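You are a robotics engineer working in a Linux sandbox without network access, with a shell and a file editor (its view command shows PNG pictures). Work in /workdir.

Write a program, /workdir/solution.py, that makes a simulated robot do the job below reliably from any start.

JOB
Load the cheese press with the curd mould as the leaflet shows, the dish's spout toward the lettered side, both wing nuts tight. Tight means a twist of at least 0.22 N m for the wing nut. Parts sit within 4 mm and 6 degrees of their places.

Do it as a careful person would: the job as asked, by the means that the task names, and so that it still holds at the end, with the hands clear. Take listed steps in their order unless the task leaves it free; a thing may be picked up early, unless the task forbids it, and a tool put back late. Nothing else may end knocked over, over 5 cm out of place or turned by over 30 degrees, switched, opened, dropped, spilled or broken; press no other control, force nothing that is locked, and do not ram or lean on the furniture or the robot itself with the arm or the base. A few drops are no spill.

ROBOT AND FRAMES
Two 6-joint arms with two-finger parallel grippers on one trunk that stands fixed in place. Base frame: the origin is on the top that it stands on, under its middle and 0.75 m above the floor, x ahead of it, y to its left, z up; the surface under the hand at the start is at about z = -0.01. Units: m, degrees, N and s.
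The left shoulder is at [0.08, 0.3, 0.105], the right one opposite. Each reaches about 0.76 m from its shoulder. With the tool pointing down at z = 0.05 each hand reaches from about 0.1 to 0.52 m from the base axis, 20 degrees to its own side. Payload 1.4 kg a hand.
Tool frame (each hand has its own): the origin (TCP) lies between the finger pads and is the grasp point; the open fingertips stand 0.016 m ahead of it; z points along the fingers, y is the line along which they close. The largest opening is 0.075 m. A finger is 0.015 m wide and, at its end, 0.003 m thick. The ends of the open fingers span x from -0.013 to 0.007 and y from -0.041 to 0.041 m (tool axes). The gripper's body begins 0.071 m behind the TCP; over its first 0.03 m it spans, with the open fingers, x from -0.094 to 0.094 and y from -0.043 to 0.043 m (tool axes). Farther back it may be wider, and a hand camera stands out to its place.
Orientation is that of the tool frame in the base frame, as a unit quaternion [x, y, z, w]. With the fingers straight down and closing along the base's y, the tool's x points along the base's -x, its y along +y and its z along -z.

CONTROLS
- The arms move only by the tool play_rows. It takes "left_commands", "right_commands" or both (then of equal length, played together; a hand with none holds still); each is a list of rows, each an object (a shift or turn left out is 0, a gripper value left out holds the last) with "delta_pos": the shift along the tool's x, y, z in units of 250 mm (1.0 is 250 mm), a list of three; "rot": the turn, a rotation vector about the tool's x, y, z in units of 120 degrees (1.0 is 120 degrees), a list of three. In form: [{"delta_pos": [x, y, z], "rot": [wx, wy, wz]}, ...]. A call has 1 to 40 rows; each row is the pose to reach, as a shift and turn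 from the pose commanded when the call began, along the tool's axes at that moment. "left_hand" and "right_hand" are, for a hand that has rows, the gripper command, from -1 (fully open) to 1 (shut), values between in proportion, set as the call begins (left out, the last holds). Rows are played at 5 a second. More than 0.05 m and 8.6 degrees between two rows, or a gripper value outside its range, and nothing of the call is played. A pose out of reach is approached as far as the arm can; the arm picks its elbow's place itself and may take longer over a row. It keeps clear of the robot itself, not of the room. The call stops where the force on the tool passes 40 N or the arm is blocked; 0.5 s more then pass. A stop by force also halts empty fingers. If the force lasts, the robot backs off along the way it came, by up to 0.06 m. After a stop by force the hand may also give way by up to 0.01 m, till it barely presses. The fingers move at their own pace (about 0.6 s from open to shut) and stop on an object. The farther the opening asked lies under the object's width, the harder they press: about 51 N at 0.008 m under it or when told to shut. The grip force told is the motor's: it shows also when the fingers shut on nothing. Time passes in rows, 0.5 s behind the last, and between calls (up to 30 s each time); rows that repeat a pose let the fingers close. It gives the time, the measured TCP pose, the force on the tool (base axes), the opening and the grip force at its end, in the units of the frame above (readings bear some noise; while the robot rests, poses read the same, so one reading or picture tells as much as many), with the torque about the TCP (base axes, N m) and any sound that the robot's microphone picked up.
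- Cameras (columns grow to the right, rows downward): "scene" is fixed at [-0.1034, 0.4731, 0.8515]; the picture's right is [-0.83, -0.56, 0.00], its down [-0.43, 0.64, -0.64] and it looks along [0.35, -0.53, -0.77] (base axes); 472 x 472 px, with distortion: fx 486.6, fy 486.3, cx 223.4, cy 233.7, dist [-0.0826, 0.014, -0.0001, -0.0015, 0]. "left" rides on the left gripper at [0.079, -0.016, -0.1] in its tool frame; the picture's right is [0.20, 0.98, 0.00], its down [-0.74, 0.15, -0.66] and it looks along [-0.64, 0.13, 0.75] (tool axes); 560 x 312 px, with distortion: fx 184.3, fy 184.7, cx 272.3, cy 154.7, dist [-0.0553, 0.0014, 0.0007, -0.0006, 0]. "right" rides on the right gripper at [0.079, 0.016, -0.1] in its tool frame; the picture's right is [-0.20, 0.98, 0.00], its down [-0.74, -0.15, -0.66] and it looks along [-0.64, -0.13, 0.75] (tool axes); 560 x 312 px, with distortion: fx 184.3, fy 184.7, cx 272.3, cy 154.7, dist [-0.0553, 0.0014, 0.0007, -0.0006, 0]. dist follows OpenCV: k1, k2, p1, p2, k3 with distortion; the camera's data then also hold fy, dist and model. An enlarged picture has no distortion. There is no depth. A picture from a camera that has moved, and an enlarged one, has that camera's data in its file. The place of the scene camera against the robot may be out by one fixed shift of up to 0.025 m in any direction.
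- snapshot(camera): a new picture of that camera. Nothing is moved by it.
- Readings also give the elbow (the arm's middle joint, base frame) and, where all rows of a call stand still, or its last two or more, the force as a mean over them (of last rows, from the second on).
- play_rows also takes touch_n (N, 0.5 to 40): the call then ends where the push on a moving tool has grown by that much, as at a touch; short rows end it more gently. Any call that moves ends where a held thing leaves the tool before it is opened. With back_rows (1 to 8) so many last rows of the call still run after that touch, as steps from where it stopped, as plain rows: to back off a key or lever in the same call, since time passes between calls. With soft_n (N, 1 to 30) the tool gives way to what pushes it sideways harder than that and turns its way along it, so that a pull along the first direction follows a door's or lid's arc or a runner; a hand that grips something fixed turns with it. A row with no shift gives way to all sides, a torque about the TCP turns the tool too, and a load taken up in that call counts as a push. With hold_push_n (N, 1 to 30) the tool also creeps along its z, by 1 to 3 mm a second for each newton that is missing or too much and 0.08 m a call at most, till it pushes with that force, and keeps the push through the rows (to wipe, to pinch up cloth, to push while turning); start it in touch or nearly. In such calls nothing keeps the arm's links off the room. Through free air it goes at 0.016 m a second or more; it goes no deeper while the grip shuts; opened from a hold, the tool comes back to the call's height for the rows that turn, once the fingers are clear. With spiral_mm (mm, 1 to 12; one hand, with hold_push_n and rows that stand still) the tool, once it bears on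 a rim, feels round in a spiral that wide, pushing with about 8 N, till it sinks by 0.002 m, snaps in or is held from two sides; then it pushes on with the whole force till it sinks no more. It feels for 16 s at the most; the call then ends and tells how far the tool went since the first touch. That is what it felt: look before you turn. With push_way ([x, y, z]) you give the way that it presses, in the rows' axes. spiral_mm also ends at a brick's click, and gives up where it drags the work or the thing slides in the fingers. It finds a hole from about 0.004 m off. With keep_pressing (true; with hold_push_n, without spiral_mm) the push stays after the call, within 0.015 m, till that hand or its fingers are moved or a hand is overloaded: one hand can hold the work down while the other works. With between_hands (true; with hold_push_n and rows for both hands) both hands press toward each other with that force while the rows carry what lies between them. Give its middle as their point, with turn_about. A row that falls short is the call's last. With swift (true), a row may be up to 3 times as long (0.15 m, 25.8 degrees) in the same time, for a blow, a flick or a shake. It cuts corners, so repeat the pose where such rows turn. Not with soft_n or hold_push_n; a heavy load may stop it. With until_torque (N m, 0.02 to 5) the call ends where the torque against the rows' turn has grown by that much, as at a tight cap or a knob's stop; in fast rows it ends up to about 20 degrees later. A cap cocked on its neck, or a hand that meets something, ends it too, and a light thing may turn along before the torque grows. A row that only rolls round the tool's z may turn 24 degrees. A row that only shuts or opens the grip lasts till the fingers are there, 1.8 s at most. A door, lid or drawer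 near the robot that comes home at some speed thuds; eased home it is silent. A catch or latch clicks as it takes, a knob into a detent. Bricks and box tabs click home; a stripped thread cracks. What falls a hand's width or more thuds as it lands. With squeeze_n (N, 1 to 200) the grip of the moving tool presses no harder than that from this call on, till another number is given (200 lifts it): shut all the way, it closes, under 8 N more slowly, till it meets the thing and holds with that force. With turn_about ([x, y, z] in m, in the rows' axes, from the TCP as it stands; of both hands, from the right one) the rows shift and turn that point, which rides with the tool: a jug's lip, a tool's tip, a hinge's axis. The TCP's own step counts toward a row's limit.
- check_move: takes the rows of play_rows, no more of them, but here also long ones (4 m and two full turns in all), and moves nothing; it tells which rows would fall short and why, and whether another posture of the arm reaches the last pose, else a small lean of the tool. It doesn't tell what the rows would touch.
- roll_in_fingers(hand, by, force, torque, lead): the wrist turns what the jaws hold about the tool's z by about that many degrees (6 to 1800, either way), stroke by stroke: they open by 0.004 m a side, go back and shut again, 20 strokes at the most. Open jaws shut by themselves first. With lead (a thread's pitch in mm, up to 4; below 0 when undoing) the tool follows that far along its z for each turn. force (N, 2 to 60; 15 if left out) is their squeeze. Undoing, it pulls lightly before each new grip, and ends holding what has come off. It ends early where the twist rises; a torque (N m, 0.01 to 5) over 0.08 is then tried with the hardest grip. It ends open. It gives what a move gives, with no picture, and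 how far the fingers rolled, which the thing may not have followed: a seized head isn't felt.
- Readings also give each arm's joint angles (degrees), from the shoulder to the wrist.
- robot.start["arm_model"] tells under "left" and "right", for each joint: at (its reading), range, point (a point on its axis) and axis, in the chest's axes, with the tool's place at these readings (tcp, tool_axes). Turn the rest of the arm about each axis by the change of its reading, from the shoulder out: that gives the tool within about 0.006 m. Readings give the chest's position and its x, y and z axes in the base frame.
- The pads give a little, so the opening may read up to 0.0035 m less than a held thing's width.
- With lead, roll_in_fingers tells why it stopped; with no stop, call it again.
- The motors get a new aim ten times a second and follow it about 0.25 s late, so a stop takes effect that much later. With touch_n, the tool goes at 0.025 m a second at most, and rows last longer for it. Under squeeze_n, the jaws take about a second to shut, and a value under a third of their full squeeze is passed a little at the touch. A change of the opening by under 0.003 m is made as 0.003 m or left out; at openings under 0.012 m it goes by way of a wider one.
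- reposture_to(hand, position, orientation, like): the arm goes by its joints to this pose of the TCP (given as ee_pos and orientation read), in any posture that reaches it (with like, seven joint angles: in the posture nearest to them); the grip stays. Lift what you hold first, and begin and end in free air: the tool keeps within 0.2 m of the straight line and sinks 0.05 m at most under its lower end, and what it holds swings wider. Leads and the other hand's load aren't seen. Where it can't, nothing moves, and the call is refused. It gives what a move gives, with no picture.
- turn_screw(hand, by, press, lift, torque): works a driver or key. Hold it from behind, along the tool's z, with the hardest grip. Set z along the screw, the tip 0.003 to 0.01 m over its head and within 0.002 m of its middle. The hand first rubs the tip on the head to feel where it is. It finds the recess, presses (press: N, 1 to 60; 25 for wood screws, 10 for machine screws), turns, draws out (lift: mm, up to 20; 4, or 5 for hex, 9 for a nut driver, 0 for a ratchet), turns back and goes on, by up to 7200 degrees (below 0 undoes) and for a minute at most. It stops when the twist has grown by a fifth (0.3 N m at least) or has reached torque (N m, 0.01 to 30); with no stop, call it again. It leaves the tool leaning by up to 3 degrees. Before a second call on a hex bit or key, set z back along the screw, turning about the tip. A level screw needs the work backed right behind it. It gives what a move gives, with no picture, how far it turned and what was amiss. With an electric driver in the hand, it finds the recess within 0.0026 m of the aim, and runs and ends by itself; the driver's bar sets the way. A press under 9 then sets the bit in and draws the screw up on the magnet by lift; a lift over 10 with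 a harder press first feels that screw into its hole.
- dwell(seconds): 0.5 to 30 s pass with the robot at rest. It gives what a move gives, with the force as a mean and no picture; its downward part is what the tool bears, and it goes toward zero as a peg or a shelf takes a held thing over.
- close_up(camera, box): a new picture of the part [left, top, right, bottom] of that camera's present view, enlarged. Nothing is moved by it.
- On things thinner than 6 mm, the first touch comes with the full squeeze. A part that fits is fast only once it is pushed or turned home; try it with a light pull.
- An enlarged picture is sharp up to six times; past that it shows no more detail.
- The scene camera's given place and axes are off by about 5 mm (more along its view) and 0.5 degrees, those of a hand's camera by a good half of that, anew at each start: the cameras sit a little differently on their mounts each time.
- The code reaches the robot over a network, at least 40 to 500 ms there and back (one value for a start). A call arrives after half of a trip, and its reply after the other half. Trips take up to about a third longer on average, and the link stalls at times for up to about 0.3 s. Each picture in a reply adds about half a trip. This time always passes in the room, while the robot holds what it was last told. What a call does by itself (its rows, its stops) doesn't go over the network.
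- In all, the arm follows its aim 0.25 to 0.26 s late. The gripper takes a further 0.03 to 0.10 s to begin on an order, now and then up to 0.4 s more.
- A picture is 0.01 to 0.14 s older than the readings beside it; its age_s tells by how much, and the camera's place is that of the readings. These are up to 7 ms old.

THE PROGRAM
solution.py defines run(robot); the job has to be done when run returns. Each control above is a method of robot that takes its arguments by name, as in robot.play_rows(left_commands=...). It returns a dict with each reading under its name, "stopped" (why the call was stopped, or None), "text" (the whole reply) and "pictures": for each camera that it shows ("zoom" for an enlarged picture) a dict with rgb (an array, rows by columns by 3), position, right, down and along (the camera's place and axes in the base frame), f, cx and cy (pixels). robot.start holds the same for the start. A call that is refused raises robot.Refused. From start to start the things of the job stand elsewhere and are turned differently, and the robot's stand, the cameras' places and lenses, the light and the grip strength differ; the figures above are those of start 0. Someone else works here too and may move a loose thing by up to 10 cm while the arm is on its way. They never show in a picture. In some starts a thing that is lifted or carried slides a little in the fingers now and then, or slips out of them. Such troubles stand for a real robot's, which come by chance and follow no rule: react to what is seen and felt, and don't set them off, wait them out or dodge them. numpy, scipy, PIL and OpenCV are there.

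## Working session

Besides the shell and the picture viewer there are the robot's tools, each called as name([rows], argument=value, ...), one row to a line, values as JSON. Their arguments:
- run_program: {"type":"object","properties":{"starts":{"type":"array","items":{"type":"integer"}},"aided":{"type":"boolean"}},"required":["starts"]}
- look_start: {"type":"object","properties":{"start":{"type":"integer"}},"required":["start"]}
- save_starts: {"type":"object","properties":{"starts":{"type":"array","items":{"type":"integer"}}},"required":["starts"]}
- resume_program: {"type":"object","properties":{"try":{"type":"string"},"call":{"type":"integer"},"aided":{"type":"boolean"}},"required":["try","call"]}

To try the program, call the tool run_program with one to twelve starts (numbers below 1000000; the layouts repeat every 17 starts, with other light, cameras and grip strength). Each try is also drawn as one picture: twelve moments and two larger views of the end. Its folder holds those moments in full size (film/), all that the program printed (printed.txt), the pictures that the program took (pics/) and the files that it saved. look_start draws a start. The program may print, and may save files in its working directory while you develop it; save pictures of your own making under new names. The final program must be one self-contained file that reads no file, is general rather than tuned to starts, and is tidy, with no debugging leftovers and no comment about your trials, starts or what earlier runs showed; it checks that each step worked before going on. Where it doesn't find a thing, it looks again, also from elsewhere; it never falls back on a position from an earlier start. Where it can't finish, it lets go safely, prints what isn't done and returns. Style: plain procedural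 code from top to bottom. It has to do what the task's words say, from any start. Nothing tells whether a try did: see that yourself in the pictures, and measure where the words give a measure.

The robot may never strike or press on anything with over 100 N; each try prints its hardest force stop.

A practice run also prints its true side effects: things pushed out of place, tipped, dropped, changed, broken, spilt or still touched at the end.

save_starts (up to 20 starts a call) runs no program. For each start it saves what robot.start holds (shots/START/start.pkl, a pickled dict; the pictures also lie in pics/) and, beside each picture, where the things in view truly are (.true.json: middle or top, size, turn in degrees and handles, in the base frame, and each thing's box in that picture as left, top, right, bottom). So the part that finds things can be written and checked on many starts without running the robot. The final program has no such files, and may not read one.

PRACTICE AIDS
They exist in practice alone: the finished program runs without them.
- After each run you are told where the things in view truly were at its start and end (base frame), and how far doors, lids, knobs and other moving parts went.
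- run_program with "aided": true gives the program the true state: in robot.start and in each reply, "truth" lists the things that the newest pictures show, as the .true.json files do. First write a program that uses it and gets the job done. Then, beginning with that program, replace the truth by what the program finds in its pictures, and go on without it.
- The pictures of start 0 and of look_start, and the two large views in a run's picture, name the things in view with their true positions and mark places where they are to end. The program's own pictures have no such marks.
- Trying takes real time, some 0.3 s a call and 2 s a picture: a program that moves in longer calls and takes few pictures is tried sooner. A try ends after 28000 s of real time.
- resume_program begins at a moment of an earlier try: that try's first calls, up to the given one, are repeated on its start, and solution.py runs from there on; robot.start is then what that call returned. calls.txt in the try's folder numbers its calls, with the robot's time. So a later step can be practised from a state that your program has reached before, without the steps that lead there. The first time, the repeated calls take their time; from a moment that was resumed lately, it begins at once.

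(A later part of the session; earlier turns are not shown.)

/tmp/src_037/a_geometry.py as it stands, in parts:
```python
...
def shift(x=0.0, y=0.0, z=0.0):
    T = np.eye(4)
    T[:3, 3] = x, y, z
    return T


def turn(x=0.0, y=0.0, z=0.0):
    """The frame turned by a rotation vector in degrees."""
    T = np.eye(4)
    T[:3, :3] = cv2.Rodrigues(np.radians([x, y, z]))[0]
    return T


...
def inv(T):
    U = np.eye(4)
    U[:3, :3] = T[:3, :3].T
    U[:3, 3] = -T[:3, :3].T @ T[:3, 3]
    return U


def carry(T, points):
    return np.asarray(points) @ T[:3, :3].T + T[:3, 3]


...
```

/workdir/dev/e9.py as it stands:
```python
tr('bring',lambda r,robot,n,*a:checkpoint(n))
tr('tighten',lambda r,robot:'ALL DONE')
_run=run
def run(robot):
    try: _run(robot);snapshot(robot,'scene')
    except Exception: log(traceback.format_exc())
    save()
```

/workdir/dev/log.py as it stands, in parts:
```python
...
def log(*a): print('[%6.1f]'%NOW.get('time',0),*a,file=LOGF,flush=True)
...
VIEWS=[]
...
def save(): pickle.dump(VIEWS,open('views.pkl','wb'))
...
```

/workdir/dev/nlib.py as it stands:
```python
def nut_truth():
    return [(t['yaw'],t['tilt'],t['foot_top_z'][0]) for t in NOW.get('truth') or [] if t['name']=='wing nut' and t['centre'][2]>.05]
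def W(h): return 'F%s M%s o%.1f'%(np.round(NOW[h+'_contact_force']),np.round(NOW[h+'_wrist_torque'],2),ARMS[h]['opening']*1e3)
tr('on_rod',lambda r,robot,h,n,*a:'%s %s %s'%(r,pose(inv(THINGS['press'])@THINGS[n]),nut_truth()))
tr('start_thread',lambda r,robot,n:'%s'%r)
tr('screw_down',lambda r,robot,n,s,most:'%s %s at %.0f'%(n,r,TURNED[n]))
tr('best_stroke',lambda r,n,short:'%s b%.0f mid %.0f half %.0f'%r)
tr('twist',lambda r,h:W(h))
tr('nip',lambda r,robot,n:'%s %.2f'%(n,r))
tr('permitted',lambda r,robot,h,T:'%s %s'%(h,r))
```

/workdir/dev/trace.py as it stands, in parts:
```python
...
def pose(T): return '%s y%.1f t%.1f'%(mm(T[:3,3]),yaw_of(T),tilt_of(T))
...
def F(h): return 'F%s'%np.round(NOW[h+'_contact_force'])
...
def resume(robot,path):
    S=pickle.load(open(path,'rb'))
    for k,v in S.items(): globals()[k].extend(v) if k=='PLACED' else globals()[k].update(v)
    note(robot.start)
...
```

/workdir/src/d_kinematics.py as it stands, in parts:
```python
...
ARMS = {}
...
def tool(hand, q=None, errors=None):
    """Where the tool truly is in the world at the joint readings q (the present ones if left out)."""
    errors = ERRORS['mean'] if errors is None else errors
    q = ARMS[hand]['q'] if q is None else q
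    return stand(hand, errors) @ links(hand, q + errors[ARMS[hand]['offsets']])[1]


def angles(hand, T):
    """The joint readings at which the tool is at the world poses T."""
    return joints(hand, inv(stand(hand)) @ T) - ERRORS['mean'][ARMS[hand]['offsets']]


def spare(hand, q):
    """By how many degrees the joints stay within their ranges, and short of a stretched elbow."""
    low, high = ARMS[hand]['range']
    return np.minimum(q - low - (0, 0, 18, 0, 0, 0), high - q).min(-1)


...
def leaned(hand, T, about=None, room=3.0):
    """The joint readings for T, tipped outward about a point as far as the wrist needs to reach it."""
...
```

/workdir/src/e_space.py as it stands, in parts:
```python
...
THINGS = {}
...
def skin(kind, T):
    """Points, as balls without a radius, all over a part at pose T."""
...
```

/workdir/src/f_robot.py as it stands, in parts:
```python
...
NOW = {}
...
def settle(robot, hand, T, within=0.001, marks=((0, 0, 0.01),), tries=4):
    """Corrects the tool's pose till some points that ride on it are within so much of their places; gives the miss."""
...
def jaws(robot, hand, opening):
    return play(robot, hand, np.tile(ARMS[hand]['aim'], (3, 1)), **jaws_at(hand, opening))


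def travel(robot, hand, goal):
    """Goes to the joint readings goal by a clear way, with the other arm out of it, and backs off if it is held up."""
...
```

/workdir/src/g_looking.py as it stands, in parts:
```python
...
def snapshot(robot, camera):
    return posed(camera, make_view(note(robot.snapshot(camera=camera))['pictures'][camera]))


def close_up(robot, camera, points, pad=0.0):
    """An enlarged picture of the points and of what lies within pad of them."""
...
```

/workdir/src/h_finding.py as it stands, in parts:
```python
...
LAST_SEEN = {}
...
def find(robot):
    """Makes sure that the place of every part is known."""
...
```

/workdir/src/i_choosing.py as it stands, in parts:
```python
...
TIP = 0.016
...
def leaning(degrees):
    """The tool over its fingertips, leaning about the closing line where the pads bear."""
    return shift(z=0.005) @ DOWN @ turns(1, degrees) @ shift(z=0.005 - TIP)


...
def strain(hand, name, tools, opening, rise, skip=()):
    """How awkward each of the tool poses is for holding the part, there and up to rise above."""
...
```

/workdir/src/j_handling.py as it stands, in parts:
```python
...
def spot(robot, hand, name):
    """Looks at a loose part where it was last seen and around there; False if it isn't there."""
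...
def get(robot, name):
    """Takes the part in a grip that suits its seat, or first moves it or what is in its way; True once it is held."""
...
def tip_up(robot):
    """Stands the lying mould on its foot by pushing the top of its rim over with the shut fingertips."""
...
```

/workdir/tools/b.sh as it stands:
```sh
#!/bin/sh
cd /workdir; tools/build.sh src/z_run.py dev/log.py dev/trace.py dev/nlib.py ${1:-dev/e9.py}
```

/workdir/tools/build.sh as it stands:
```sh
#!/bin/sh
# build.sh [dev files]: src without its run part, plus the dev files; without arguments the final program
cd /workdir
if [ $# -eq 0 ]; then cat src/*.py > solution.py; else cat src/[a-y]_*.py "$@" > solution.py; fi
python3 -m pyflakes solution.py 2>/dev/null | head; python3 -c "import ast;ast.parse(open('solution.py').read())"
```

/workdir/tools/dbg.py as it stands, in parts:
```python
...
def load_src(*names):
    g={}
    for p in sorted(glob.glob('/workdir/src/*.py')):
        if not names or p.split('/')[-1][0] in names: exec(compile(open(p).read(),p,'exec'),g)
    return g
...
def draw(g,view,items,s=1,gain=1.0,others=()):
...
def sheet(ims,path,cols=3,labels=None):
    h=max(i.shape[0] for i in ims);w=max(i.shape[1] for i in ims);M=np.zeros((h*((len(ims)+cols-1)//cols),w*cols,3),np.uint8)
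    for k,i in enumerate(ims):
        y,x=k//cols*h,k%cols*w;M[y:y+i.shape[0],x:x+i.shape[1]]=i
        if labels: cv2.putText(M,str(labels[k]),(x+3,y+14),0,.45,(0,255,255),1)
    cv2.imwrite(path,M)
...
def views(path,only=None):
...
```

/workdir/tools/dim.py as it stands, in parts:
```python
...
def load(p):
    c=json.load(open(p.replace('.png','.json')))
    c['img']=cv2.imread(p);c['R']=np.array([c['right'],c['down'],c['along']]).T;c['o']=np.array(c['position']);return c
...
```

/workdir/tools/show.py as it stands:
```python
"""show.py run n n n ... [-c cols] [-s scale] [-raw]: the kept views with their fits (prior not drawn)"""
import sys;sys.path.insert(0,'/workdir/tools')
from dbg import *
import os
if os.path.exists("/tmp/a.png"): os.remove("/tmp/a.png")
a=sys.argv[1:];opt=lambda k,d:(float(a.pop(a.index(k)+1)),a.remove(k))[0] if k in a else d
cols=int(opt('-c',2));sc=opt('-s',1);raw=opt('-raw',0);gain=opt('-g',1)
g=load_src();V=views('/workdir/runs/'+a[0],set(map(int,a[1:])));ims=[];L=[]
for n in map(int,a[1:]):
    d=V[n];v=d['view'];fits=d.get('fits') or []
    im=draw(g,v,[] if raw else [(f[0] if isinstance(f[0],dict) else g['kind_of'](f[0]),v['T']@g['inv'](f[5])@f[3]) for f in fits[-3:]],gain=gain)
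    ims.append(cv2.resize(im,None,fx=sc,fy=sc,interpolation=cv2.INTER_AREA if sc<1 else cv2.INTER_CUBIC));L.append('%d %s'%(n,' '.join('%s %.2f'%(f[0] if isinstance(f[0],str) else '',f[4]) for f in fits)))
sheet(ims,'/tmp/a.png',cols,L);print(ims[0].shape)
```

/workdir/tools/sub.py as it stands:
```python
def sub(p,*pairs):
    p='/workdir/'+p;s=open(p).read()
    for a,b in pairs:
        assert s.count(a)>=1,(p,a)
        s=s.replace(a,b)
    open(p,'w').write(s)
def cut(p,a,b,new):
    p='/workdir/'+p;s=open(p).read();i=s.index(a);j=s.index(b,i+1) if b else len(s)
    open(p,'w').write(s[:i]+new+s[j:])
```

```bash
cd /workdir && cat > dev/r2.py <<'E'
def mould_truth(): return [(t['tilt'],t['centre'],t['yaw']) for t in NOW['truth'] if 'mould' in t['name']]
_drive=drive
def drive(robot,hand,path,pace=1.0,free=True,**k):
    if pace!=.15: return _drive(robot,hand,path,pace,free,**k)
    for i in range(0,len(path),2):
        _drive(robot,hand,path[i:i+2],pace,free)
        close_up(robot,'scene',skin('mould-lying',THINGS['mould-lying'])[:,:3],.05);log('PUSH',i,len(VIEWS)-1,mould_truth(),pose(inv(THINGS['mould-lying'])@tool(hand)@shift(z=TIP)),F(hand))
def run(robot):
    try:
        resume(robot,'/workdir/runs/040_start1/state_drop1.pkl')
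        LAST_SEEN['mould']=np.array([.19,.33,0])
        find(robot);tip_up(robot);snapshot(robot,'scene');log('TIPPED',mould_truth())
    except Exception: log(traceback.format_exc())
    save()
E
tools/b.sh dev/r2.py; head -3 runs/040_start1/calls.txt; sed -n 62,66p runs/040_start1/calls.txt
```

```text
1 1.8 s play_rows
2 3.8 s play_rows
3 12.7 s play_rows
62 166.2 s dwell
63 166.5 s snapshot
64 167.0 s snapshot
65 167.7 s close_up
66 170.3 s play_rows
```

resume_program(try="040_start1", call=63, aided=true)

```text
start 1: the program ran to its end; ended at 228 s after 24 calls; force stops 0; side effects: none; picture: runs/041_start1/film.png
truly, at the start (base frame, m): whey dish middle [0.192, 0.458, 0.009], turned 132.0 degrees; curd mould middle [0.208, 0.275, 0.039], turned 108.0 degrees; follower plate middle [0.412, 0.059, 0.013], turned 13.0 degrees; pressure block middle [0.138, -0.126, 0.024], turned -136.0 degrees; press bar middle [0.431, -0.197, 0.008], turned 6.0 degrees; wing nut middle [0.443, 0.232, 0.011], turned -82.0 degrees; wing nut middle [0.606, -0.011, 0.011], turned -149.0 degrees; cheese press leaflet middle [0.653, 0.266, 0.132], turned -97.0 degrees
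truly, at the end (base frame, m): whey dish middle [0.192, 0.458, 0.009], turned 132.0 degrees; curd mould middle [0.196, 0.302, 0.041], turned -161.0 degrees; follower plate middle [0.412, 0.059, 0.013], turned 13.0 degrees; pressure block middle [0.138, -0.126, 0.024], turned -136.0 degrees; press bar middle [0.431, -0.197, 0.008], turned 6.0 degrees; wing nut middle [0.443, 0.232, 0.011], turned -82.0 degrees; wing nut middle [0.606, -0.011, 0.011], turned -149.0 degrees
```

```bash
cd /workdir && grep -E "PUSH|TIPPED|Error" runs/041_start1/log.txt | cut -c1-200; python3 tools/show.py 041_start1 $(grep PUSH runs/041_start1/log.txt | awk '{print $5}') -c 3 -s 1 -raw 1
```

```text
[ 198.4] PUSH 0 3 [(89, [0.191, 0.316, 0.041], -161.0)] [35.8 -0.4 78.1] y-145.4 t159.5 F[-1.  2. -3.]
[ 201.7] PUSH 2 4 [(89, [0.196, 0.302, 0.041], -161.0)] [15.5  0.4 89. ] y-148.6 t159.8 F[ 1.  1. -1.]
[ 205.2] PUSH 4 5 [(89, [0.196, 0.302, 0.041], -161.0)] [-4.   0.1 97.4] y-151.4 t159.7 F[-0.  2. -2.]
[ 209.1] PUSH 6 6 [(89, [0.196, 0.302, 0.041], -161.0)] [-23.1   0.8  99.8] y-151.2 t160.7 F[-2.  1. -3.]
[ 212.8] PUSH 8 7 [(89, [0.196, 0.302, 0.041], -161.0)] [-43.7   1.5 100.5] y-150.0 t161.0 F[-2.  3. -2.]
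[ 216.3] PUSH 10 8 [(89, [0.196, 0.302, 0.041], -161.0)] [-64.6  -1.6  99.9] y-150.9 t160.3 F[-1.  2. -3.]
[ 227.2] TIPPED [(89, [0.196, 0.302, 0.041], -161.0)]
(472, 472, 3)
```

View /tmp/a.png

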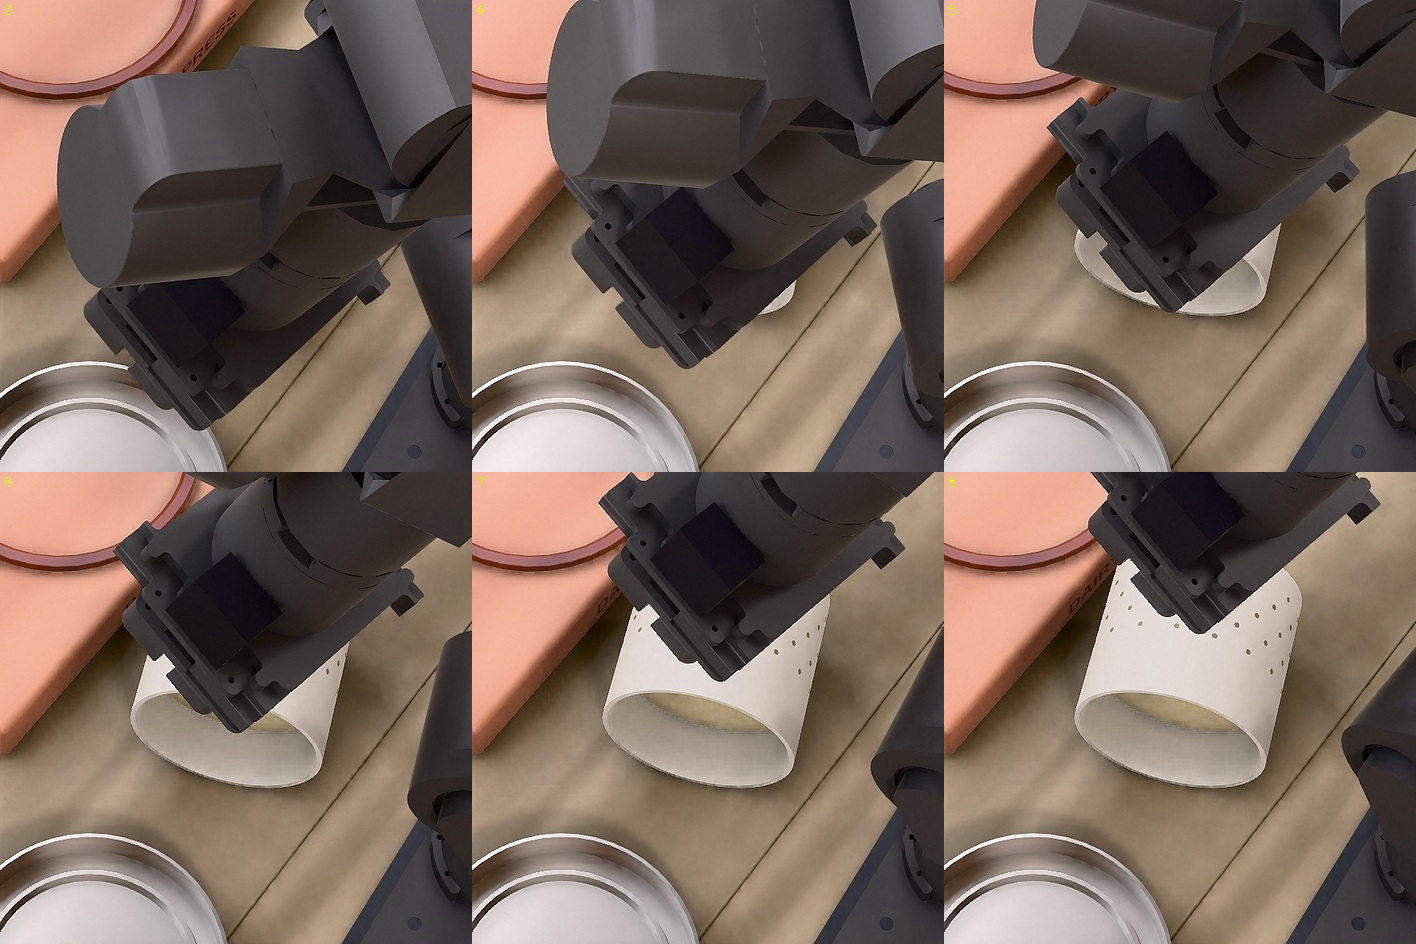

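```bash
cd /workdir && cat > dev/r2.py <<'E'
def mould_truth(): return [(t['tilt'],t['centre'],t['yaw']) for t in NOW['truth'] if 'mould' in t['name']]
def run(robot):
    try:
        resume(robot,'/workdir/runs/040_start1/state_drop1.pkl')
        LAST_SEEN['mould']=np.array([.19,.33,0])
        find(robot);name='mould-lying';hand='left'
        for lean,c,op,deep in ((35,90,.075,.018),(20,90,.075,.018),(35,0,0,.022),(15,90,0,.022),(15,0,0,.022),(0,0,0,.022)):
            arc=[carry(shift(-0.04,0,0)@turn(y=-angle),(0.08,0,0.085)) for angle in range(0,21,5)]
            tips=np.array([shift(*t) for t in (arc[0]+(.02,0,.05),arc[0]+(.015,0,0),*arc)])
            P=[tips@turn(y=lean)@shift(-op/2+(0 if op else .006),0,-deep)@turn(z=s*c)@leaning(0) for s in (1,-1)]
            path=max(P,key=lambda p:spare(hand,angles(hand,THINGS[name]@p)).min())
            log('VARIANT',lean,c,op,strain(hand,name,THINGS[name]@path,op,.05).round(1))
            jaws(robot,hand,op);travel(robot,hand,angles(hand,THINGS[name]@path[0]));spot(robot,hand,name)
            for T in path[:2]: settle(robot,hand,THINGS[name]@T,.002,tries=2)
            drive(robot,hand,[leaned(hand,THINGS[name]@T) for T in path[2:6]],.15,free=False)
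            close_up(robot,'scene',skin('mould-lying',THINGS['mould-lying'])[:,:3],.05);log('PUSH',lean,len(VIEWS)-1,mould_truth())
            drive(robot,hand,[leaned(hand,THINGS[name]@T) for T in path[:5][::-1]],.15,free=False)
            snapshot(robot,'scene');log('BACK',mould_truth());spot(robot,hand,name)
    except Exception: log(traceback.format_exc())
    save()
E
tools/b.sh dev/r2.py
```

```text
(no output)
```

resume_program(try="040_start1", call=63, aided=true)

```text
start 1: the program ran to its end; ended at 170 s after 3 calls; force stops 0; side effects: none; picture: runs/042_start1/film.png
truly, at the start (base frame, m): whey dish middle [0.192, 0.458, 0.009], turned 132.0 degrees; curd mould middle [0.208, 0.275, 0.039], turned 108.0 degrees; follower plate middle [0.412, 0.059, 0.013], turned 13.0 degrees; pressure block middle [0.138, -0.126, 0.024], turned -136.0 degrees; press bar middle [0.431, -0.197, 0.008], turned 6.0 degrees; wing nut middle [0.443, 0.232, 0.011], turned -82.0 degrees; wing nut middle [0.606, -0.011, 0.011], turned -149.0 degrees; cheese press leaflet middle [0.653, 0.266, 0.132], turned -97.0 degrees
truly, at the end (base frame, m): whey dish middle [0.192, 0.458, 0.009], turned 132.0 degrees; curd mould middle [0.188, 0.325, 0.042], turned -162.0 degrees; follower plate middle [0.412, 0.059, 0.013], turned 13.0 degrees; pressure block middle [0.138, -0.126, 0.024], turned -136.0 degrees; press bar middle [0.431, -0.197, 0.008], turned 6.0 degrees; wing nut middle [0.443, 0.232, 0.011], turned -82.0 degrees; wing nut middle [0.606, -0.011, 0.011], turned -149.0 degrees
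```

```bash
cd /workdir && grep -E "VARIANT|PUSH|BACK|Error|TROUBLE" runs/042_start1/log.txt | cut -c1-200
```

```text
[ 166.5] VARIANT 35 90 0.075 [inf inf inf inf inf inf inf]
[ 170.2] TROUBLE the left arm cannot reach so far
```

```bash
cd /workdir && python3 - <<'E'
import sys;sys.path.insert(0,'tools')
from dbg import *
g=load_src();S=pickle.load(open('runs/040_start1/state_drop1.pkl','rb'))
for k,v in S.items(): g[k].extend(v) if k=='PLACED' else g[k].update(v)
globals().update(g)
print(ARMS['left']['range'],ARMS['left']['foot'])
M=shift(.191,.331)@turn(z=108);hand='left'
for lean,c,op,deep in ((35,90,.075,.018),(20,90,.075,.018),(35,0,0,.022),(15,90,0,.022),(15,0,0,.022),(0,0,0,.022)):
    arc=[carry(shift(-0.04,0,0)@turn(y=-angle),(0.08,0,0.085)) for angle in range(0,21,5)]
    tips=np.array([shift(*t) for t in (arc[0]+(.02,0,.05),arc[0]+(.015,0,0),*arc)])
    for s in (1,-1):
        p=tips@turn(y=lean)@shift(-op/2+(0 if op else .006),0,-deep)@turn(z=s*c)@leaning(0)
        print(lean,c,angles(hand,M@p)[1].round(),spare(hand,angles(hand,M@p)).round())
E
```

```text
[[-148.  -88.    2.  -88.    2. -118.]
 [ 173.  118.  175.   88.  178.  118.]] [0.0601 0.3   ]
35 90 [-63. -25. 138.  95.  67. 125.] [-18.  -7. -12. -15. -18. -23. -28.]
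35 90 [-45. -10. 126.  82.  61. -37.] [-7.  6.  7.  7.  6.  6.  7.]
20 90 [-46. -37. 140.  88.  74. 146.] [-25. -28. -36. -40. -45. -51. -67.]
20 90 [-33. -18. 129.  75.  72. -21.] [ 1. 13. 14. 13. 12. 12. 12.]
35 0 [-68.  -0. 132.  78.  70.  30.] [-3. 10. 11. 10.  8.  8.  7.]
35 0 [-68.  -0. 132.  78.  70.  30.] [-3. 10. 11. 10.  8.  8.  7.]
15 90 [-57. -33. 141.  83.  80. 135.] [-15. -17. -23. -26. -31. -35. -41.]
15 90 [-41. -15. 130.  72.  78. -28.] [ 4. 16. 17. 15. 14. 14. 13.]
15 0 [-59. -17. 134.  74.  80.  43.] [ 2. 14. 14. 13. 11. 10.  9.]
15 0 [-59. -17. 134.  74.  80.  43.] [ 2. 14. 14. 13. 11. 10.  9.]
0 0 [-48. -27. 136.  72.  92.  55.] [ 5. 16. 15. 13. 12. 10.  9.]
0 0 [-48. -27. 136.  72.  92.  55.] [ 5. 16. 15. 13. 12. 10.  9.]
```

```bash
cd /workdir && sed -i 's/travel(robot,hand,angles(hand,THINGS\[name\]@path\[0\]))/travel(robot,hand,leaned(hand,THINGS[name]@path[0],room=4))/' dev/r2.py && tools/b.sh dev/r2.py; grep -n "def leaned" -A16 src/d_kinematics.py
```

```text
109:def leaned(hand, T, about=None, room=3.0):
110-    """The joint readings for T, tipped outward about a point as far as the wrist needs to reach it."""
111-    about = T[:3, 3] if about is None else about
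112-    way = turn(z=bearing(hand, carry(T, ARMS[hand]['wrist'])))
113-    q = angles(hand, shift(*about) @ way @ turns(1, -np.arange(0, 60.1, 0.5)) @ inv(way) @ shift(*-about) @ T)
114-    return q[np.argmax(np.minimum(spare(hand, q * (0, 1, 1, 1, 1, 0)), room))]
115-
116-
```

resume_program(try="040_start1", call=63, aided=true)

```text
start 1: the program ran to its end; ended at 345 s after 66 calls; force stops 0; side effects: none; picture: runs/043_start1/film.png
truly, at the start (base frame, m): whey dish middle [0.192, 0.458, 0.009], turned 132.0 degrees; curd mould middle [0.208, 0.275, 0.039], turned 108.0 degrees; follower plate middle [0.412, 0.059, 0.013], turned 13.0 degrees; pressure block middle [0.138, -0.126, 0.024], turned -136.0 degrees; press bar middle [0.431, -0.197, 0.008], turned 6.0 degrees; wing nut middle [0.443, 0.232, 0.011], turned -82.0 degrees; wing nut middle [0.606, -0.011, 0.011], turned -149.0 degrees; cheese press leaflet middle [0.653, 0.266, 0.132], turned -97.0 degrees
truly, at the end (base frame, m): whey dish middle [0.192, 0.458, 0.009], turned 132.0 degrees; curd mould middle [0.205, 0.257, 0.041], turned -171.0 degrees; follower plate middle [0.412, 0.059, 0.013], turned 13.0 degrees; pressure block middle [0.138, -0.126, 0.024], turned -136.0 degrees; press bar middle [0.431, -0.197, 0.008], turned 6.0 degrees; wing nut middle [0.443, 0.232, 0.011], turned -82.0 degrees; wing nut middle [0.606, -0.011, 0.011], turned -149.0 degrees
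```

```bash
cd /workdir && grep -E "VARIANT|PUSH|BACK|Error|TROUBLE" runs/043_start1/log.txt | cut -c1-200
```

```text
[ 166.5] VARIANT 35 90 0.075 [inf inf inf inf inf inf inf]
[ 194.3] PUSH 35 3 [(76, [0.194, 0.311, 0.049], -167.0)]
[ 203.6] BACK [(89, [0.192, 0.321, 0.041], -168.0)]
[ 203.6] VARIANT 20 90 0.075 [ inf 70.7 85.5 58.6 37.1 22.1 13. ]
[ 220.0] PUSH 20 7 [(77, [0.196, 0.307, 0.048], -171.0)]
[ 226.6] BACK [(89, [0.195, 0.315, 0.041], -172.0)]
[ 226.6] VARIANT 35 0 0 [inf inf 9.5 inf inf inf inf]
[ 253.1] PUSH 35 11 [(75, [0.197, 0.302, 0.049], -169.0)]
[ 260.0] BACK [(89, [0.196, 0.313, 0.041], -173.0)]
[ 260.0] VARIANT 15 90 0 [ inf  9.6 28.8 36.8 44.2 48.2 46.8]
[ 286.2] PUSH 15 15 [(89, [0.199, 0.291, 0.041], -173.0)]
[ 292.5] BACK [(89, [0.199, 0.291, 0.041], -173.0)]
[ 292.5] VARIANT 15 0 0 [inf 1.5 1.5 2.  3.4 5.6 8. ]
[ 313.6] PUSH 15 19 [(83, [0.201, 0.274, 0.045], -171.0)]
[ 320.2] BACK [(89, [0.202, 0.276, 0.041], -173.0)]
[ 320.2] VARIANT 0 0 0 [inf 0.9 1.1 1.7 2.5 4.6 7.8]
[ 337.3] PUSH 0 23 [(89, [0.205, 0.257, 0.041], -171.0)]
[ 344.0] BACK [(89, [0.205, 0.257, 0.041], -171.0)]
```

```bash
cd /workdir && python3 - <<'E'
import sys;sys.path.insert(0,'tools')
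from sub import *
sub('dev/r2.py',("((35,90,.075,.018),(20,90,.075,.018),(35,0,0,.022),(15,90,0,.022),(15,0,0,.022),(0,0,0,.022))","((10,25,.075,.018),(0,40,.075,.018),(0,-40,.075,.018),(-10,45,.075,.018))"),
("shift(-op/2+(0 if op else .006),0,-deep)@turn(z=s*c)","turn(z=c)@shift(-op/2,0,-deep)@turn(z=s*90)"))
E
tools/b.sh dev/r2.py
```

```text
(no output)
```

resume_program(try="040_start1", call=63, aided=true)

```text
start 1: the program ran to its end; ended at 224 s after 25 calls; force stops 0; side effects: none; picture: runs/044_start1/film.png
truly, at the start (base frame, m): whey dish middle [0.192, 0.458, 0.009], turned 132.0 degrees; curd mould middle [0.208, 0.275, 0.039], turned 108.0 degrees; follower plate middle [0.412, 0.059, 0.013], turned 13.0 degrees; pressure block middle [0.138, -0.126, 0.024], turned -136.0 degrees; press bar middle [0.431, -0.197, 0.008], turned 6.0 degrees; wing nut middle [0.443, 0.232, 0.011], turned -82.0 degrees; wing nut middle [0.606, -0.011, 0.011], turned -149.0 degrees; cheese press leaflet middle [0.653, 0.266, 0.132], turned -97.0 degrees
truly, at the end (base frame, m): whey dish middle [0.192, 0.458, 0.009], turned 132.0 degrees; curd mould middle [0.198, 0.295, 0.041], turned -156.0 degrees; follower plate middle [0.412, 0.059, 0.013], turned 13.0 degrees; pressure block middle [0.138, -0.126, 0.024], turned -136.0 degrees; press bar middle [0.431, -0.197, 0.008], turned 6.0 degrees; wing nut middle [0.443, 0.232, 0.011], turned -82.0 degrees; wing nut middle [0.606, -0.011, 0.011], turned -149.0 degrees
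```

```bash
cd /workdir && grep -E "VARIANT|PUSH|BACK|Error|TROUBLE" runs/044_start1/log.txt | cut -c1-200; for s in 3 13 56 67; do echo == $s; grep -E "DROP |slipped out" -A14 runs/040_start$s/log.txt | tail -15 | cut -c1-150; done
```

```text
[ 166.5] VARIANT 10 25 0.075 [inf 1.7 1.1 1.3 1.7 2.  2.2]
[ 189.4] PUSH 10 3 [(76, [0.193, 0.309, 0.049], -158.0)]
[ 196.0] BACK [(89, [0.19, 0.318, 0.041], -160.0)]
[ 196.0] VARIANT 0 40 0.075 [inf 0.6 0.7 0.9 1.3 1.8 2.1]
[ 207.3] PUSH 0 7 [(89, [0.198, 0.295, 0.041], -156.0)]
[ 213.8] BACK [(89, [0.198, 0.295, 0.041], -156.0)]
[ 213.8] VARIANT 0 -40 0.075 [  inf 155.5 393.3 336.2 249.2 160.8  92.6]
[ 224.3] TROUBLE the left arm was stopped
== 3
[ 337.9] DROP [(89, [0.402, -0.28, 0.041], -146.0)]
[ 337.9] CHECKPOINT drop1 call 89
[ 337.9]  fit_part #31 mould share 0.12 step [-3.1  0.  -0.4  0.   0.1 -0. ]
[ 337.9]  fit_part #31 mould-lying share 0.00 step [ 21.   18.9 -10.6   0.9   0.7 124.2]
[ 337.9] recognise scene mould []
[ 337.9]  fit_part #32 mould share 0.15 step [ 0.4  3.7  1.2 -0.1 -0.  -0. ]
[ 337.9]  fit_part #32 mould-lying share 0.00 step [  3.2  23.5   1.3  -0.1   0.  127.7]
[ 337.9] recognise scene mould []
[ 337.9]  fit_part #33 mould share 0.07 step [ 3.1 -3.8 -0.4 -0.  -0.  -0. ]
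[ 337.9]  fit_part #33 mould-lying share 0.00 step [-30.6  33.5   0.7  -0.    0.    0.5]
[ 337.9] recognise scene mould []
[ 337.9]  fit_part #34 mould share 0.07 step [ 7.   0.8  2.  -0.1 -0.1 -0. ]
[ 337.9]  fit_part #34 mould-lying share 0.00 step [ -5.2  -0.8 -11.9   0.9   0.6 124.1]
[ 337.9] recognise scene mould []
[ 337.9]  fit_part #35 mould share 0.10 step [-17.9  12.1   1.4   0.1   0.1  -0. ]
== 13
[ 173.0] DROP [(89, [0.144, 0.01, 0.036], -130.0)]
[ 173.0] CHECKPOINT drop1 call 70
[ 173.0]  fit_part #30 mould share 0.06 step [ 5.   6.4  1.5  0.1 -0.   0. ]
[ 173.0]  fit_part #30 mould-lying share 0.00 step [ 11.3  18.  -11.7  -0.1   0.3 139.5]
[ 173.0] recognise scene mould []
[ 173.0]  fit_part #31 mould share 0.12 step [ 1.7  0.5 -0.8  0.  -0.1  0. ]
[ 173.0]  fit_part #31 mould-lying share 0.00 step [ 7.4 14.6  2.7 -0.   0.  68.8]
[ 173.0] recognise scene mould []
[ 173.0]  fit_part #32 mould share 0.07 step [ 1.5 -7.  -1.2 -0.   0.  -0. ]
[ 173.0]  fit_part #32 mould-lying share 0.00 step [ 2.7 20.4  0.1 -0.   0.1  1.9]
[ 173.0] recognise scene mould []
[ 173.0]  fit_part #33 mould share 0.07 step [-2.5 -0.4 -0.5  0.   0.  -0. ]
[ 173.0]  fit_part #33 mould-lying share 0.00 step [ -3.8   6.6 -12.4  -0.1   0.3 139.5]
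[ 173.0] recognise scene mould []
[ 173.0]  fit_part #34 mould share 0.08 step [-6.   1.2  0.7  0.  -0.1 -0. ]
== 56
[ 276.4] DROP [(69, [0.406, 0.398, 0.047], 31.0)]
[ 276.4] CHECKPOINT drop0 call 124
[ 276.4]  fit_part #78 mould share 0.14 step [-0.8  2.7  0.2  0.   0.1 -0. ]
[ 276.4]  fit_part #78 mould-lying share 0.00 step [ 17.8  15.8   2.2   0.3   0.1 130.7]
[ 276.4] recognise scene mould []
[ 276.4]  fit_part #79 mould share 0.20 step [ 0.4  0.9  0.7  0.  -0.   0. ]
[ 276.4]  fit_part #79 mould-lying share 0.00 step [ 0.5 11.   0.4 -0.   0.  -2.4]
[ 276.4] recognise scene mould []
[ 276.4]  fit_part #80 mould share 0.07 step [-1.  -1.6 -0.7  0.   0.1  0. ]
[ 276.4]   hollow_shows False 0.07
[ 276.4]  fit_part #80 mould-lying share 0.26 step [-23.3  19.6  -0.8  -0.1   0.1  37.2]
[ 276.4] recognise scene mould []
[ 276.4]  fit_part #81 mould share 0.11 step [-1.1  7.4  1.7  0.2  0.1 -0. ]
[ 276.4]   hollow_shows False 0.26
[ 276.4]  fit_part #81 mould-lying share 0.25 step [-27.7 -10.1  -1.8   0.   -0.   35.6]
== 67
[  76.0] TROUBLE the mould has slipped out
[  76.0] forget mould
[  87.4] travel left q[-130.   12.   67.   82.   90.   -0.] miss [-1.7 -1.  -0.5  0.2 -0.  -0.1]
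[  87.4]  fit_part #18 mould share 0.09 step [-3.2  0.3  0.2 -0.   0.   0. ]
[  87.4]   hollow_shows False 0.07
[  87.4]  fit_part #18 mould-lying share 0.36 step [-6.3  6.7 -0.9 -0.   0.  38.9]
[  87.4] recognise scene mould []
[  87.4]  fit_part #19 mould share 0.29 step [ 2.6  1.1  2.5  0.4 -0.   0. ]
[  87.4]  fit_part #19 mould-lying share 0.00 step [ 13.5  16.9   1.   -0.2  -0.2 136.2]
[  87.4] recognise scene mould []
[  87.4]  fit_part #20 mould share 0.10 step [-3.6 -3.5 -2.1  0.   0.  -0. ]
[  87.4]   hollow_shows False 0.08
[  87.4]  fit_part #20 mould-lying share 0.36 step [28.4 35.1  1.  -0.   0.  38.9]
[  87.4] recognise scene mould []
[  87.4]  fit_part #21 mould share 0.13 step [-5.1 -2.4 -2.   0.  -0.  -0. ]
```

```bash
cd /workdir && cat > /tmp/v.py <<'E'
import sys;sys.path.insert(0,'tools')
from dbg import *
g=load_src();ims=[];L=[]
for s,ns in ((3,(30,31)),(13,(29,30)),(56,(77,78)),(67,(17,18))):
    V=views('runs/040_start%d'%s,set(ns))
    for n in ns:
        d=V[n];v=d['view'];fits=d.get('fits') or []
        im=draw(g,v,[(g['kind_of'](f[0]),v['T']@g['inv'](f[5])@f[3]) for f in fits[-1:]]);ims.append(cv2.resize(im,None,fx=.8,fy=.8,interpolation=cv2.INTER_AREA));L.append('%d %d'%(s,n))
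sheet(ims,'/tmp/a.png',4,L)
E
python3 /tmp/v.py
```

```text
(no output)
```

View /tmp/a.png

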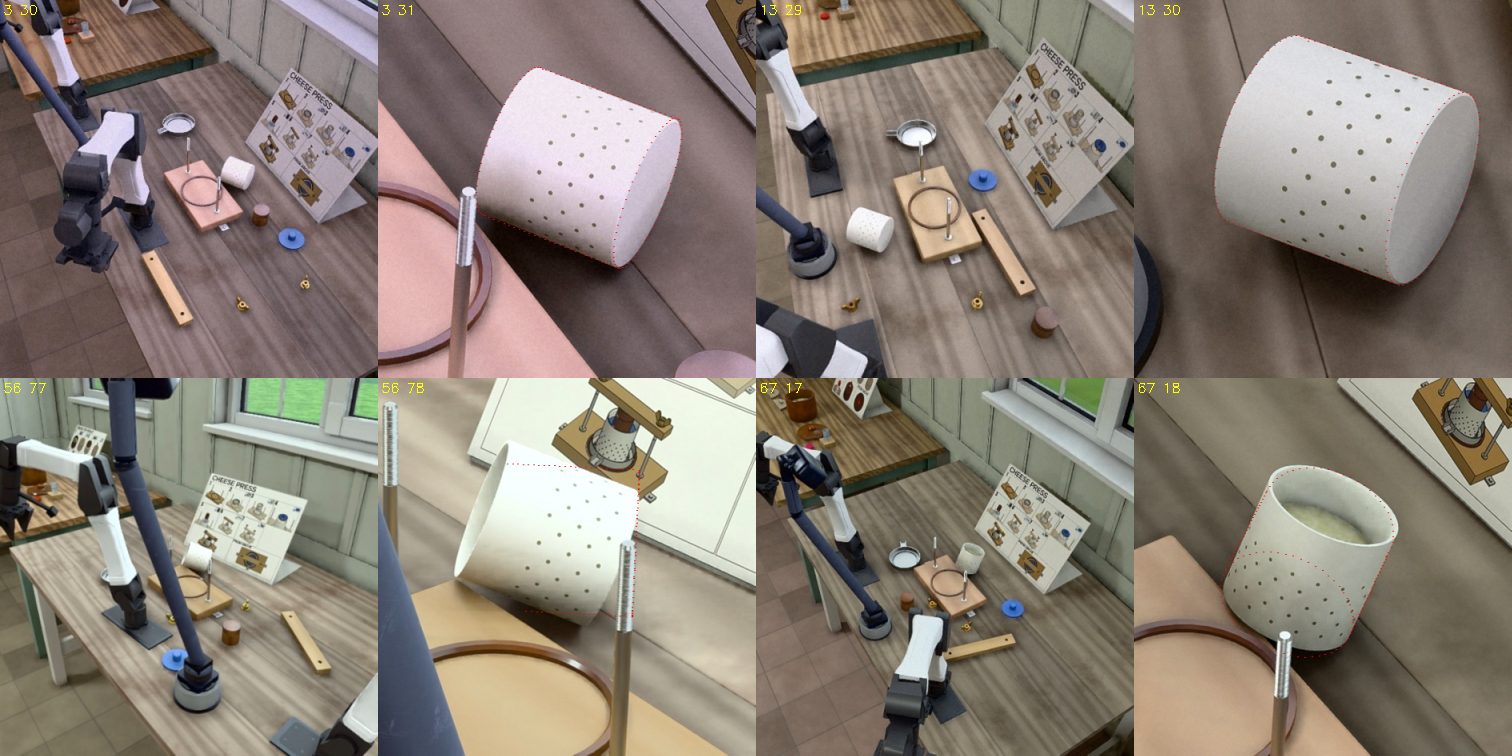

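```bash
cd /workdir && for d in runs/0[23]*_start*; do f=$d/log.txt; [ -f $f ] || continue; if grep -q "left the tool\|has slipped" $f; then echo "$(basename $d) $(grep -h "TROUBLE.*slipped" $f | sed 's/TROUBLE the//; s/has slipped//' | tr -s ' ' | tr '\n' ';' | cut -c1-90) => $(grep -c 'ALL DONE' $f) $(grep TROUBLE $f | tail -1 | cut -c18-70)"; fi; done; echo; ls -d runs/0[23]*_start* | wc -l
```

```text
022_start3  => 0 
023_start0  => 1 
023_start10  => 0 
023_start11  => 0 
023_start12  => 1 
023_start14  => 0 
023_start16  => 0 
023_start4  => 0 
023_start8  => 0 
024_start12  => 1 the second nut does not sit right
024_start16  => 0 the block does not sit right
027_start11 [1129.9] second nut out; => 1 the second nut has slipped out
027_start16  => 1 the right arm was stopped
027_start17  => 1 
027_start24  => 1 
031_start2  => 0 
032_start18  => 1 the second nut cannot be brought over its place
032_start19  => 1 
032_start21  => 0 the block is out of reach
032_start26  => 1 
032_start31 [ 974.8] bar ; => 1 the bar does not go into its place
034_start21  => 1 
034_start31 [ 636.5] bar ; => 1 the bar has slipped
034_start36 [1133.5] second nut ; => 0 the second nut is nowhere to be seen
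034_start40 [ 833.9] first nut ; => 0  the first nut is nowhere to be seen
034_start45 [ 348.4] follower ;[ 474.5] follower ; => 1 the first nut cannot be brought over its place
036_start36 [ 86.4] dish ; => 0 the dish is nowhere to be seen
036_start39 [ 104.5] dish out; => 1 the dish has slipped out
036_start43 [ 72.2] dish out; => 1 the dish has slipped out
036_start45 [ 672.9] first nut ;[ 684.6] first nut out; => 0 the first nut is nowhere to be seen
036_start47 [ 280.9] follower out;[1424.4] second nut out;[1487.1] second nut out; => 1 the second nut has slipped out
037_start54 [ 183.1] mould out; => 1 the mould has slipped out

140
```

```bash
cd /workdir && cat > /tmp/s.py <<'E'
import glob,re
for f in sorted(glob.glob('runs/0[234]*_start*/log.txt')):
    L=open(f).read().split('\n')
    for i,l in enumerate(L):
        if 'STOP' in l and 'left the tool' in l:
            tk=[k for k in L[:i] if re.search(r'take .* True',k)]
            ch=[k for k in L[:i] if 'check_hold True' in k]
            h='left' if '(left' in l else 'right'
            nx=[k for k in L[i:] if re.search(r'observe .* True',k) and tk and tk[-1].split('take ')[1].split(' True')[0] in k]
            g=lambda s:(re.search(r'\[[^\]]*\] y',s[9:]) or [''])[0]
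            print(f.split('/')[1],l[:8],re.search(r'row \d+',l)[0],'|',tk[-1][:30] if tk else None,'|',ch[-1][:8]+g(ch[-1]) if ch else '','->',g(nx[0]) if nx else None,'DONE' if any('ALL DONE' in k for k in L) else '')
E
python3 /tmp/s.py | tr -s ' '
```

```text
022_start3 [ 618.4] row 8 | [ 488.7] take first nut True | [ 535.7][ -0.9 94.8 172.5] y -> [ 0. 95. 167.7] y 
022_start3 [1180.6] row 3 | [ 674.2] take second nut True | [ 727.1][ -0.5 -94.4 173.3] y -> [ -0. -95. 162.5] y 
022_start3 [1237.0] row 1 | [ 674.2] take second nut True | [ 727.1][ -0.5 -94.4 173.3] y -> [ 0. -95. 162.5] y 
022_start3 [1543.8] row 3 | [ 674.2] take second nut True | [ 727.1][ -0.5 -94.4 173.3] y -> [ -0. -95.1 162.1] y 
022_start3 [1574.8] row 3 | [ 674.2] take second nut True | [ 727.1][ -0.5 -94.4 173.3] y -> [ -0. -95.1 162.1] y 
022_start3 [1683.5] row 3 | [ 674.2] take second nut True | [ 727.1][ -0.5 -94.4 173.3] y -> [ -0. -95. 161.3] y 
022_start3 [1757.5] row 3 | [ 674.2] take second nut True | [ 727.1][ -0.5 -94.4 173.3] y -> [ -0. -95. 161.] y 
022_start3 [1790.1] row 3 | [ 674.2] take second nut True | [ 727.1][ -0.5 -94.4 173.3] y -> [ -0. -95. 160.9] y 
022_start3 [1821.4] row 3 | [ 674.2] take second nut True | [ 727.1][ -0.5 -94.4 173.3] y -> [ -0. -95. 160.9] y 
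023_start0 [1327.3] row 3 | [ 900.1] take second nut True | [ 910.3][ -0.2 -95.6 172.6] y -> None DONE
023_start10 [ 386.2] row 6 | [ 266.6] take mould True | [ 329.7][ 1.3 -1. 38.7] y -> [ 1.8 1.5 30.2] y 
023_start11 [ 192.6] row 7 | [ 188.5] take mould True | [ 188.5][-146.8 -52. 14. ] y -> [-209.5 -29.3 -0. ] y 
023_start12 [ 188.3] row 7 | [ 185.4] take mould True | [ 185.4][125.8 288.1 30.3] y -> [101.3 276.2 -0. ] y DONE
023_start12 [1096.5] row 21 | [1028.7] take first nut True | [1039.0][ -0.5 94.5 173.2] y -> [ 0. 95. 165.] y DONE
023_start12 [1118.2] row 9 | [1028.7] take first nut True | [1039.0][ -0.5 94.5 173.2] y -> [ 0. 95. 164.6] y DONE
023_start12 [1231.0] row 15 | [1028.7] take first nut True | [1039.0][ -0.5 94.5 173.2] y -> [ -0. 95. 161.9] y DONE
023_start12 [1285.0] row 8 | [1028.7] take first nut True | [1039.0][ -0.5 94.5 173.2] y -> [ 0. 94.9 161.8] y DONE
023_start12 [1327.4] row 11 | [1028.7] take first nut True | [1039.0][ -0.5 94.5 173.2] y -> [ 0.1 95. 161.2] y DONE
023_start12 [1368.9] row 8 | [1028.7] take first nut True | [1039.0][ -0.5 94.5 173.2] y -> [ 0.1 94.9 160.7] y DONE
023_start12 [1639.8] row 8 | [1477.3] take second nut True | [1542.2][ -0.3 -95.3 172.6] y -> [ 0.1 -95.1 166.9] y DONE
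023_start12 [1675.7] row 10 | [1477.3] take second nut True | [1542.2][ -0.3 -95.3 172.6] y -> [ 0.1 -95. 166.5] y DONE
023_start14 [1180.6] row 17 | [ 913.5] take second nut True | [ 936.5][ -0.4 -94.9 174.3] y -> [ 0.1 -94.7 162.2] y 
023_start14 [1202.2] row 15 | [ 913.5] take second nut True | [ 936.5][ -0.4 -94.9 174.3] y -> [ -0.1 -94.8 162. ] y 
023_start14 [1229.5] row 2 | [ 913.5] take second nut True | [ 936.5][ -0.4 -94.9 174.3] y -> [ -0.2 -94.8 161.9] y 
023_start14 [1257.0] row 15 | [ 913.5] take second nut True | [ 936.5][ -0.4 -94.9 174.3] y -> [ -0.3 -94.8 161.7] y 
023_start14 [1276.8] row 16 | [ 913.5] take second nut True | [ 936.5][ -0.4 -94.9 174.3] y -> [ 0.3 -94.5 161.6] y 
023_start14 [1302.6] row 16 | [ 913.5] take second nut True | [ 936.5][ -0.4 -94.9 174.3] y -> [ -0.2 -94.9 161.3] y 
023_start14 [1327.9] row 14 | [ 913.5] take second nut True | [ 936.5][ -0.4 -94.9 174.3] y -> [ -0.2 -94.8 161. ] y 
023_start14 [1349.1] row 13 | [ 913.5] take second nut True | [ 936.5][ -0.4 -94.9 174.3] y -> [ -0.2 -94.8 160.8] y 
023_start14 [1371.1] row 14 | [ 913.5] take second nut True | [ 936.5][ -0.4 -94.9 174.3] y -> [ -0.3 -94.7 160.6] y 
023_start14 [1391.9] row 14 | [ 913.5] take second nut True | [ 936.5][ -0.4 -94.9 174.3] y -> [ -0.3 -94.8 160.5] y 
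023_start14 [1418.0] row 15 | [ 913.5] take second nut True | [ 936.5][ -0.4 -94.9 174.3] y -> [ -0.3 -94.7 160.4] y 
023_start14 [1441.6] row 14 | [ 913.5] take second nut True | [ 936.5][ -0.4 -94.9 174.3] y -> [ -0.4 -94.7 160.3] y 
023_start14 [1466.7] row 13 | [ 913.5] take second nut True | [ 936.5][ -0.4 -94.9 174.3] y -> [ -0.4 -94.6 160.3] y 
023_start14 [1494.0] row 13 | [ 913.5] take second nut True | [ 936.5][ -0.4 -94.9 174.3] y -> None 
023_start16 [ 450.8] row 6 | [ 366.3] take block True | [ 395.7][ 0.6 0.6 115.8] y -> None 
023_start4 [ 904.1] row 8 | [ 477.8] take first nut True | [ 513.9][ -0.4 95. 171.9] y -> [ -0. 95.1 164.6] y 
023_start4 [ 988.0] row 8 | [ 477.8] take first nut True | [ 513.9][ -0.4 95. 171.9] y -> [ -0. 95.1 163.8] y 
023_start4 [1161.7] row 8 | [ 477.8] take first nut True | [ 513.9][ -0.4 95. 171.9] y -> [ -0. 95.1 161.8] y 
023_start4 [1226.0] row 8 | [ 477.8] take first nut True | [ 513.9][ -0.4 95. 171.9] y -> [ -0. 95.1 161.2] y 
023_start4 [1307.8] row 8 | [ 477.8] take first nut True | [ 513.9][ -0.4 95. 171.9] y -> [ -0. 95.1 160.2] y 
023_start4 [1555.1] row 7 | [ 477.8] take first nut True | [ 513.9][ -0.4 95. 171.9] y -> [ -0. 95.1 157.1] y 
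023_start8 [ 794.1] row 12 | [ 716.6] take first nut True | [ 745.0][ -0.3 94.9 173.1] y -> [ 0. 95. 168.2] y 
023_start8 [ 916.6] row 8 | [ 716.6] take first nut True | [ 745.0][ -0.3 94.9 173.1] y -> [ 0.1 95. 165.9] y 
023_start8 [ 980.3] row 21 | [ 716.6] take first nut True | [ 745.0][ -0.3 94.9 173.1] y -> [ 0.1 94.9 165.4] y 
023_start8 [1013.9] row 11 | [ 716.6] take first nut True | [ 745.0][ -0.3 94.9 173.1] y -> [ 0.1 94.9 164.8] y 
023_start8 [1172.3] row 8 | [ 716.6] take first nut True | [ 745.0][ -0.3 94.9 173.1] y -> [ 0. 94.9 162.6] y 
024_start12 [ 178.9] row 4 | [ 175.4] take mould True | [ 175.4][128.3 295.1 13.9] y -> [101.3 301.3 -0. ] y DONE
024_start16 [ 438.6] row 9 | [ 332.4] take follower True | [ 378.0][ 1.3 -0.3 114.4] y -> None 
027_start11 [ 97.2] row 7 | None | -> None DONE
027_start11 [1128.1] row 5 | [1120.0] take second nut True | [1124.9][ -31.8 -385.8 70.5] y -> [ -36. -382. -0.2] y DONE
027_start16 [ 326.0] row 5 | [ 323.3] take follower True | [ 323.3][ 133.9 -196.9 33.8] y -> [ 140.2 -152. -0. ] y DONE
027_start17 [ 542.5] row 9 | [ 505.5] take bar True | [ 512.0][ -58.8 -502. 67.3] y -> [ -57.3 -504.5 -0. ] y DONE
027_start24 [ 254.2] row 8 | [ 129.5] take dish True | [ 179.8][-0.6 -0.3 36.6] y -> [-0.3 -1. 28.7] y DONE
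031_start2 [ 237.0] row 9 | [ 187.8] take first nut True | [ 187.8][ -64.8 -293.6 40.3] y -> [ -65.7 -293.1 -0. ] y 
032_start18 [ 300.9] row 8 | [ 297.5] take mould True | [ 297.5][-162.6 -220.3 35.2] y -> [-130.8 -53.5 -0. ] y DONE
032_start18 [ 343.5] row 7 | [ 297.5] take mould True | [ 297.5][-162.6 -220.3 35.2] y -> [-129.5 -56.3 -0. ] y DONE
032_start18 [ 748.2] row 7 | [ 745.0] take bar True | [ 745.0][ 135.9 -442.7 33.4] y -> [ 78.3 -424.6 0. ] y DONE
032_start19 [ 523.1] row 8 | [ 414.5] take follower True | [ 443.2][ -0.1 0.4 115. ] y -> [-1.5 0.8 85.4] y DONE
032_start21 [ 420.8] row 4 | [ 417.7] take block True | [ 417.7][-196. -299.3 38.6] y -> [ -7.6 689.8 -2.4] y 
032_start26 [ 450.3] row 9 | [ 270.1] take follower True | [ 362.2][ 1.1 -0.2 116. ] y -> [-0.8 1.2 85.5] y DONE
034_start21 [ 141.7] row 9 | [ 74.0] take dish True | [ 101.6][ 0.1 0.1 37.2] y -> [ 0.4 -0.7 29.8] y DONE
034_start36 [1113.0] row 9 | [1070.1] take second nut True | [1103.6][ -0.6 -94.7 174.8] y -> [ -98.1 -114.6 -0. ] y 
034_start40 [ 805.8] row 12 | [ 749.5] take first nut True | [ 799.2][ -0.3 94.8 176.6] y -> None 
036_start39 [ 102.8] row 5 | [ 99.9] take dish True | [ 99.9][-129.4 212.9 37.7] y -> [-130.2 221.2 0. ] y DONE
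036_start43 [ 70.4] row 9 | None | -> None DONE
036_start45 [ 682.8] row 14 | [ 622.4] take first nut True | [ 657.0][ -1.3 97.5 176.4] y -> None 
036_start47 [ 279.0] row 5 | [ 275.9] take follower True | [ 275.9][162.3 65.5 38.7] y -> [165.1 62. -0. ] y DONE
036_start47 [1422.4] row 8 | [1418.3] take second nut True | [1418.3][ 8.2 -258.3 39.8] y -> [ -18.3 -256.3 -0.1] y DONE
036_start47 [1485.2] row 5 | [1418.3] take second nut True | [1418.3][ 8.2 -258.3 39.8] y -> [ -15.1 -260.1 -0. ] y DONE
037_start54 [ 181.6] row 7 | [ 139.9] take dish True | [ 153.4][-0.1 0.6 38.5] y -> [ 0.8 0.1 29.6] y DONE
040_start67 [ 74.2] row 6 | [ 70.8] take mould True | [ 70.8][155.6 34.6 29.7] y -> [-51.2 278.6 -6.5] y 
040_start7 [ 220.1] row 9 | None | -> None 
```

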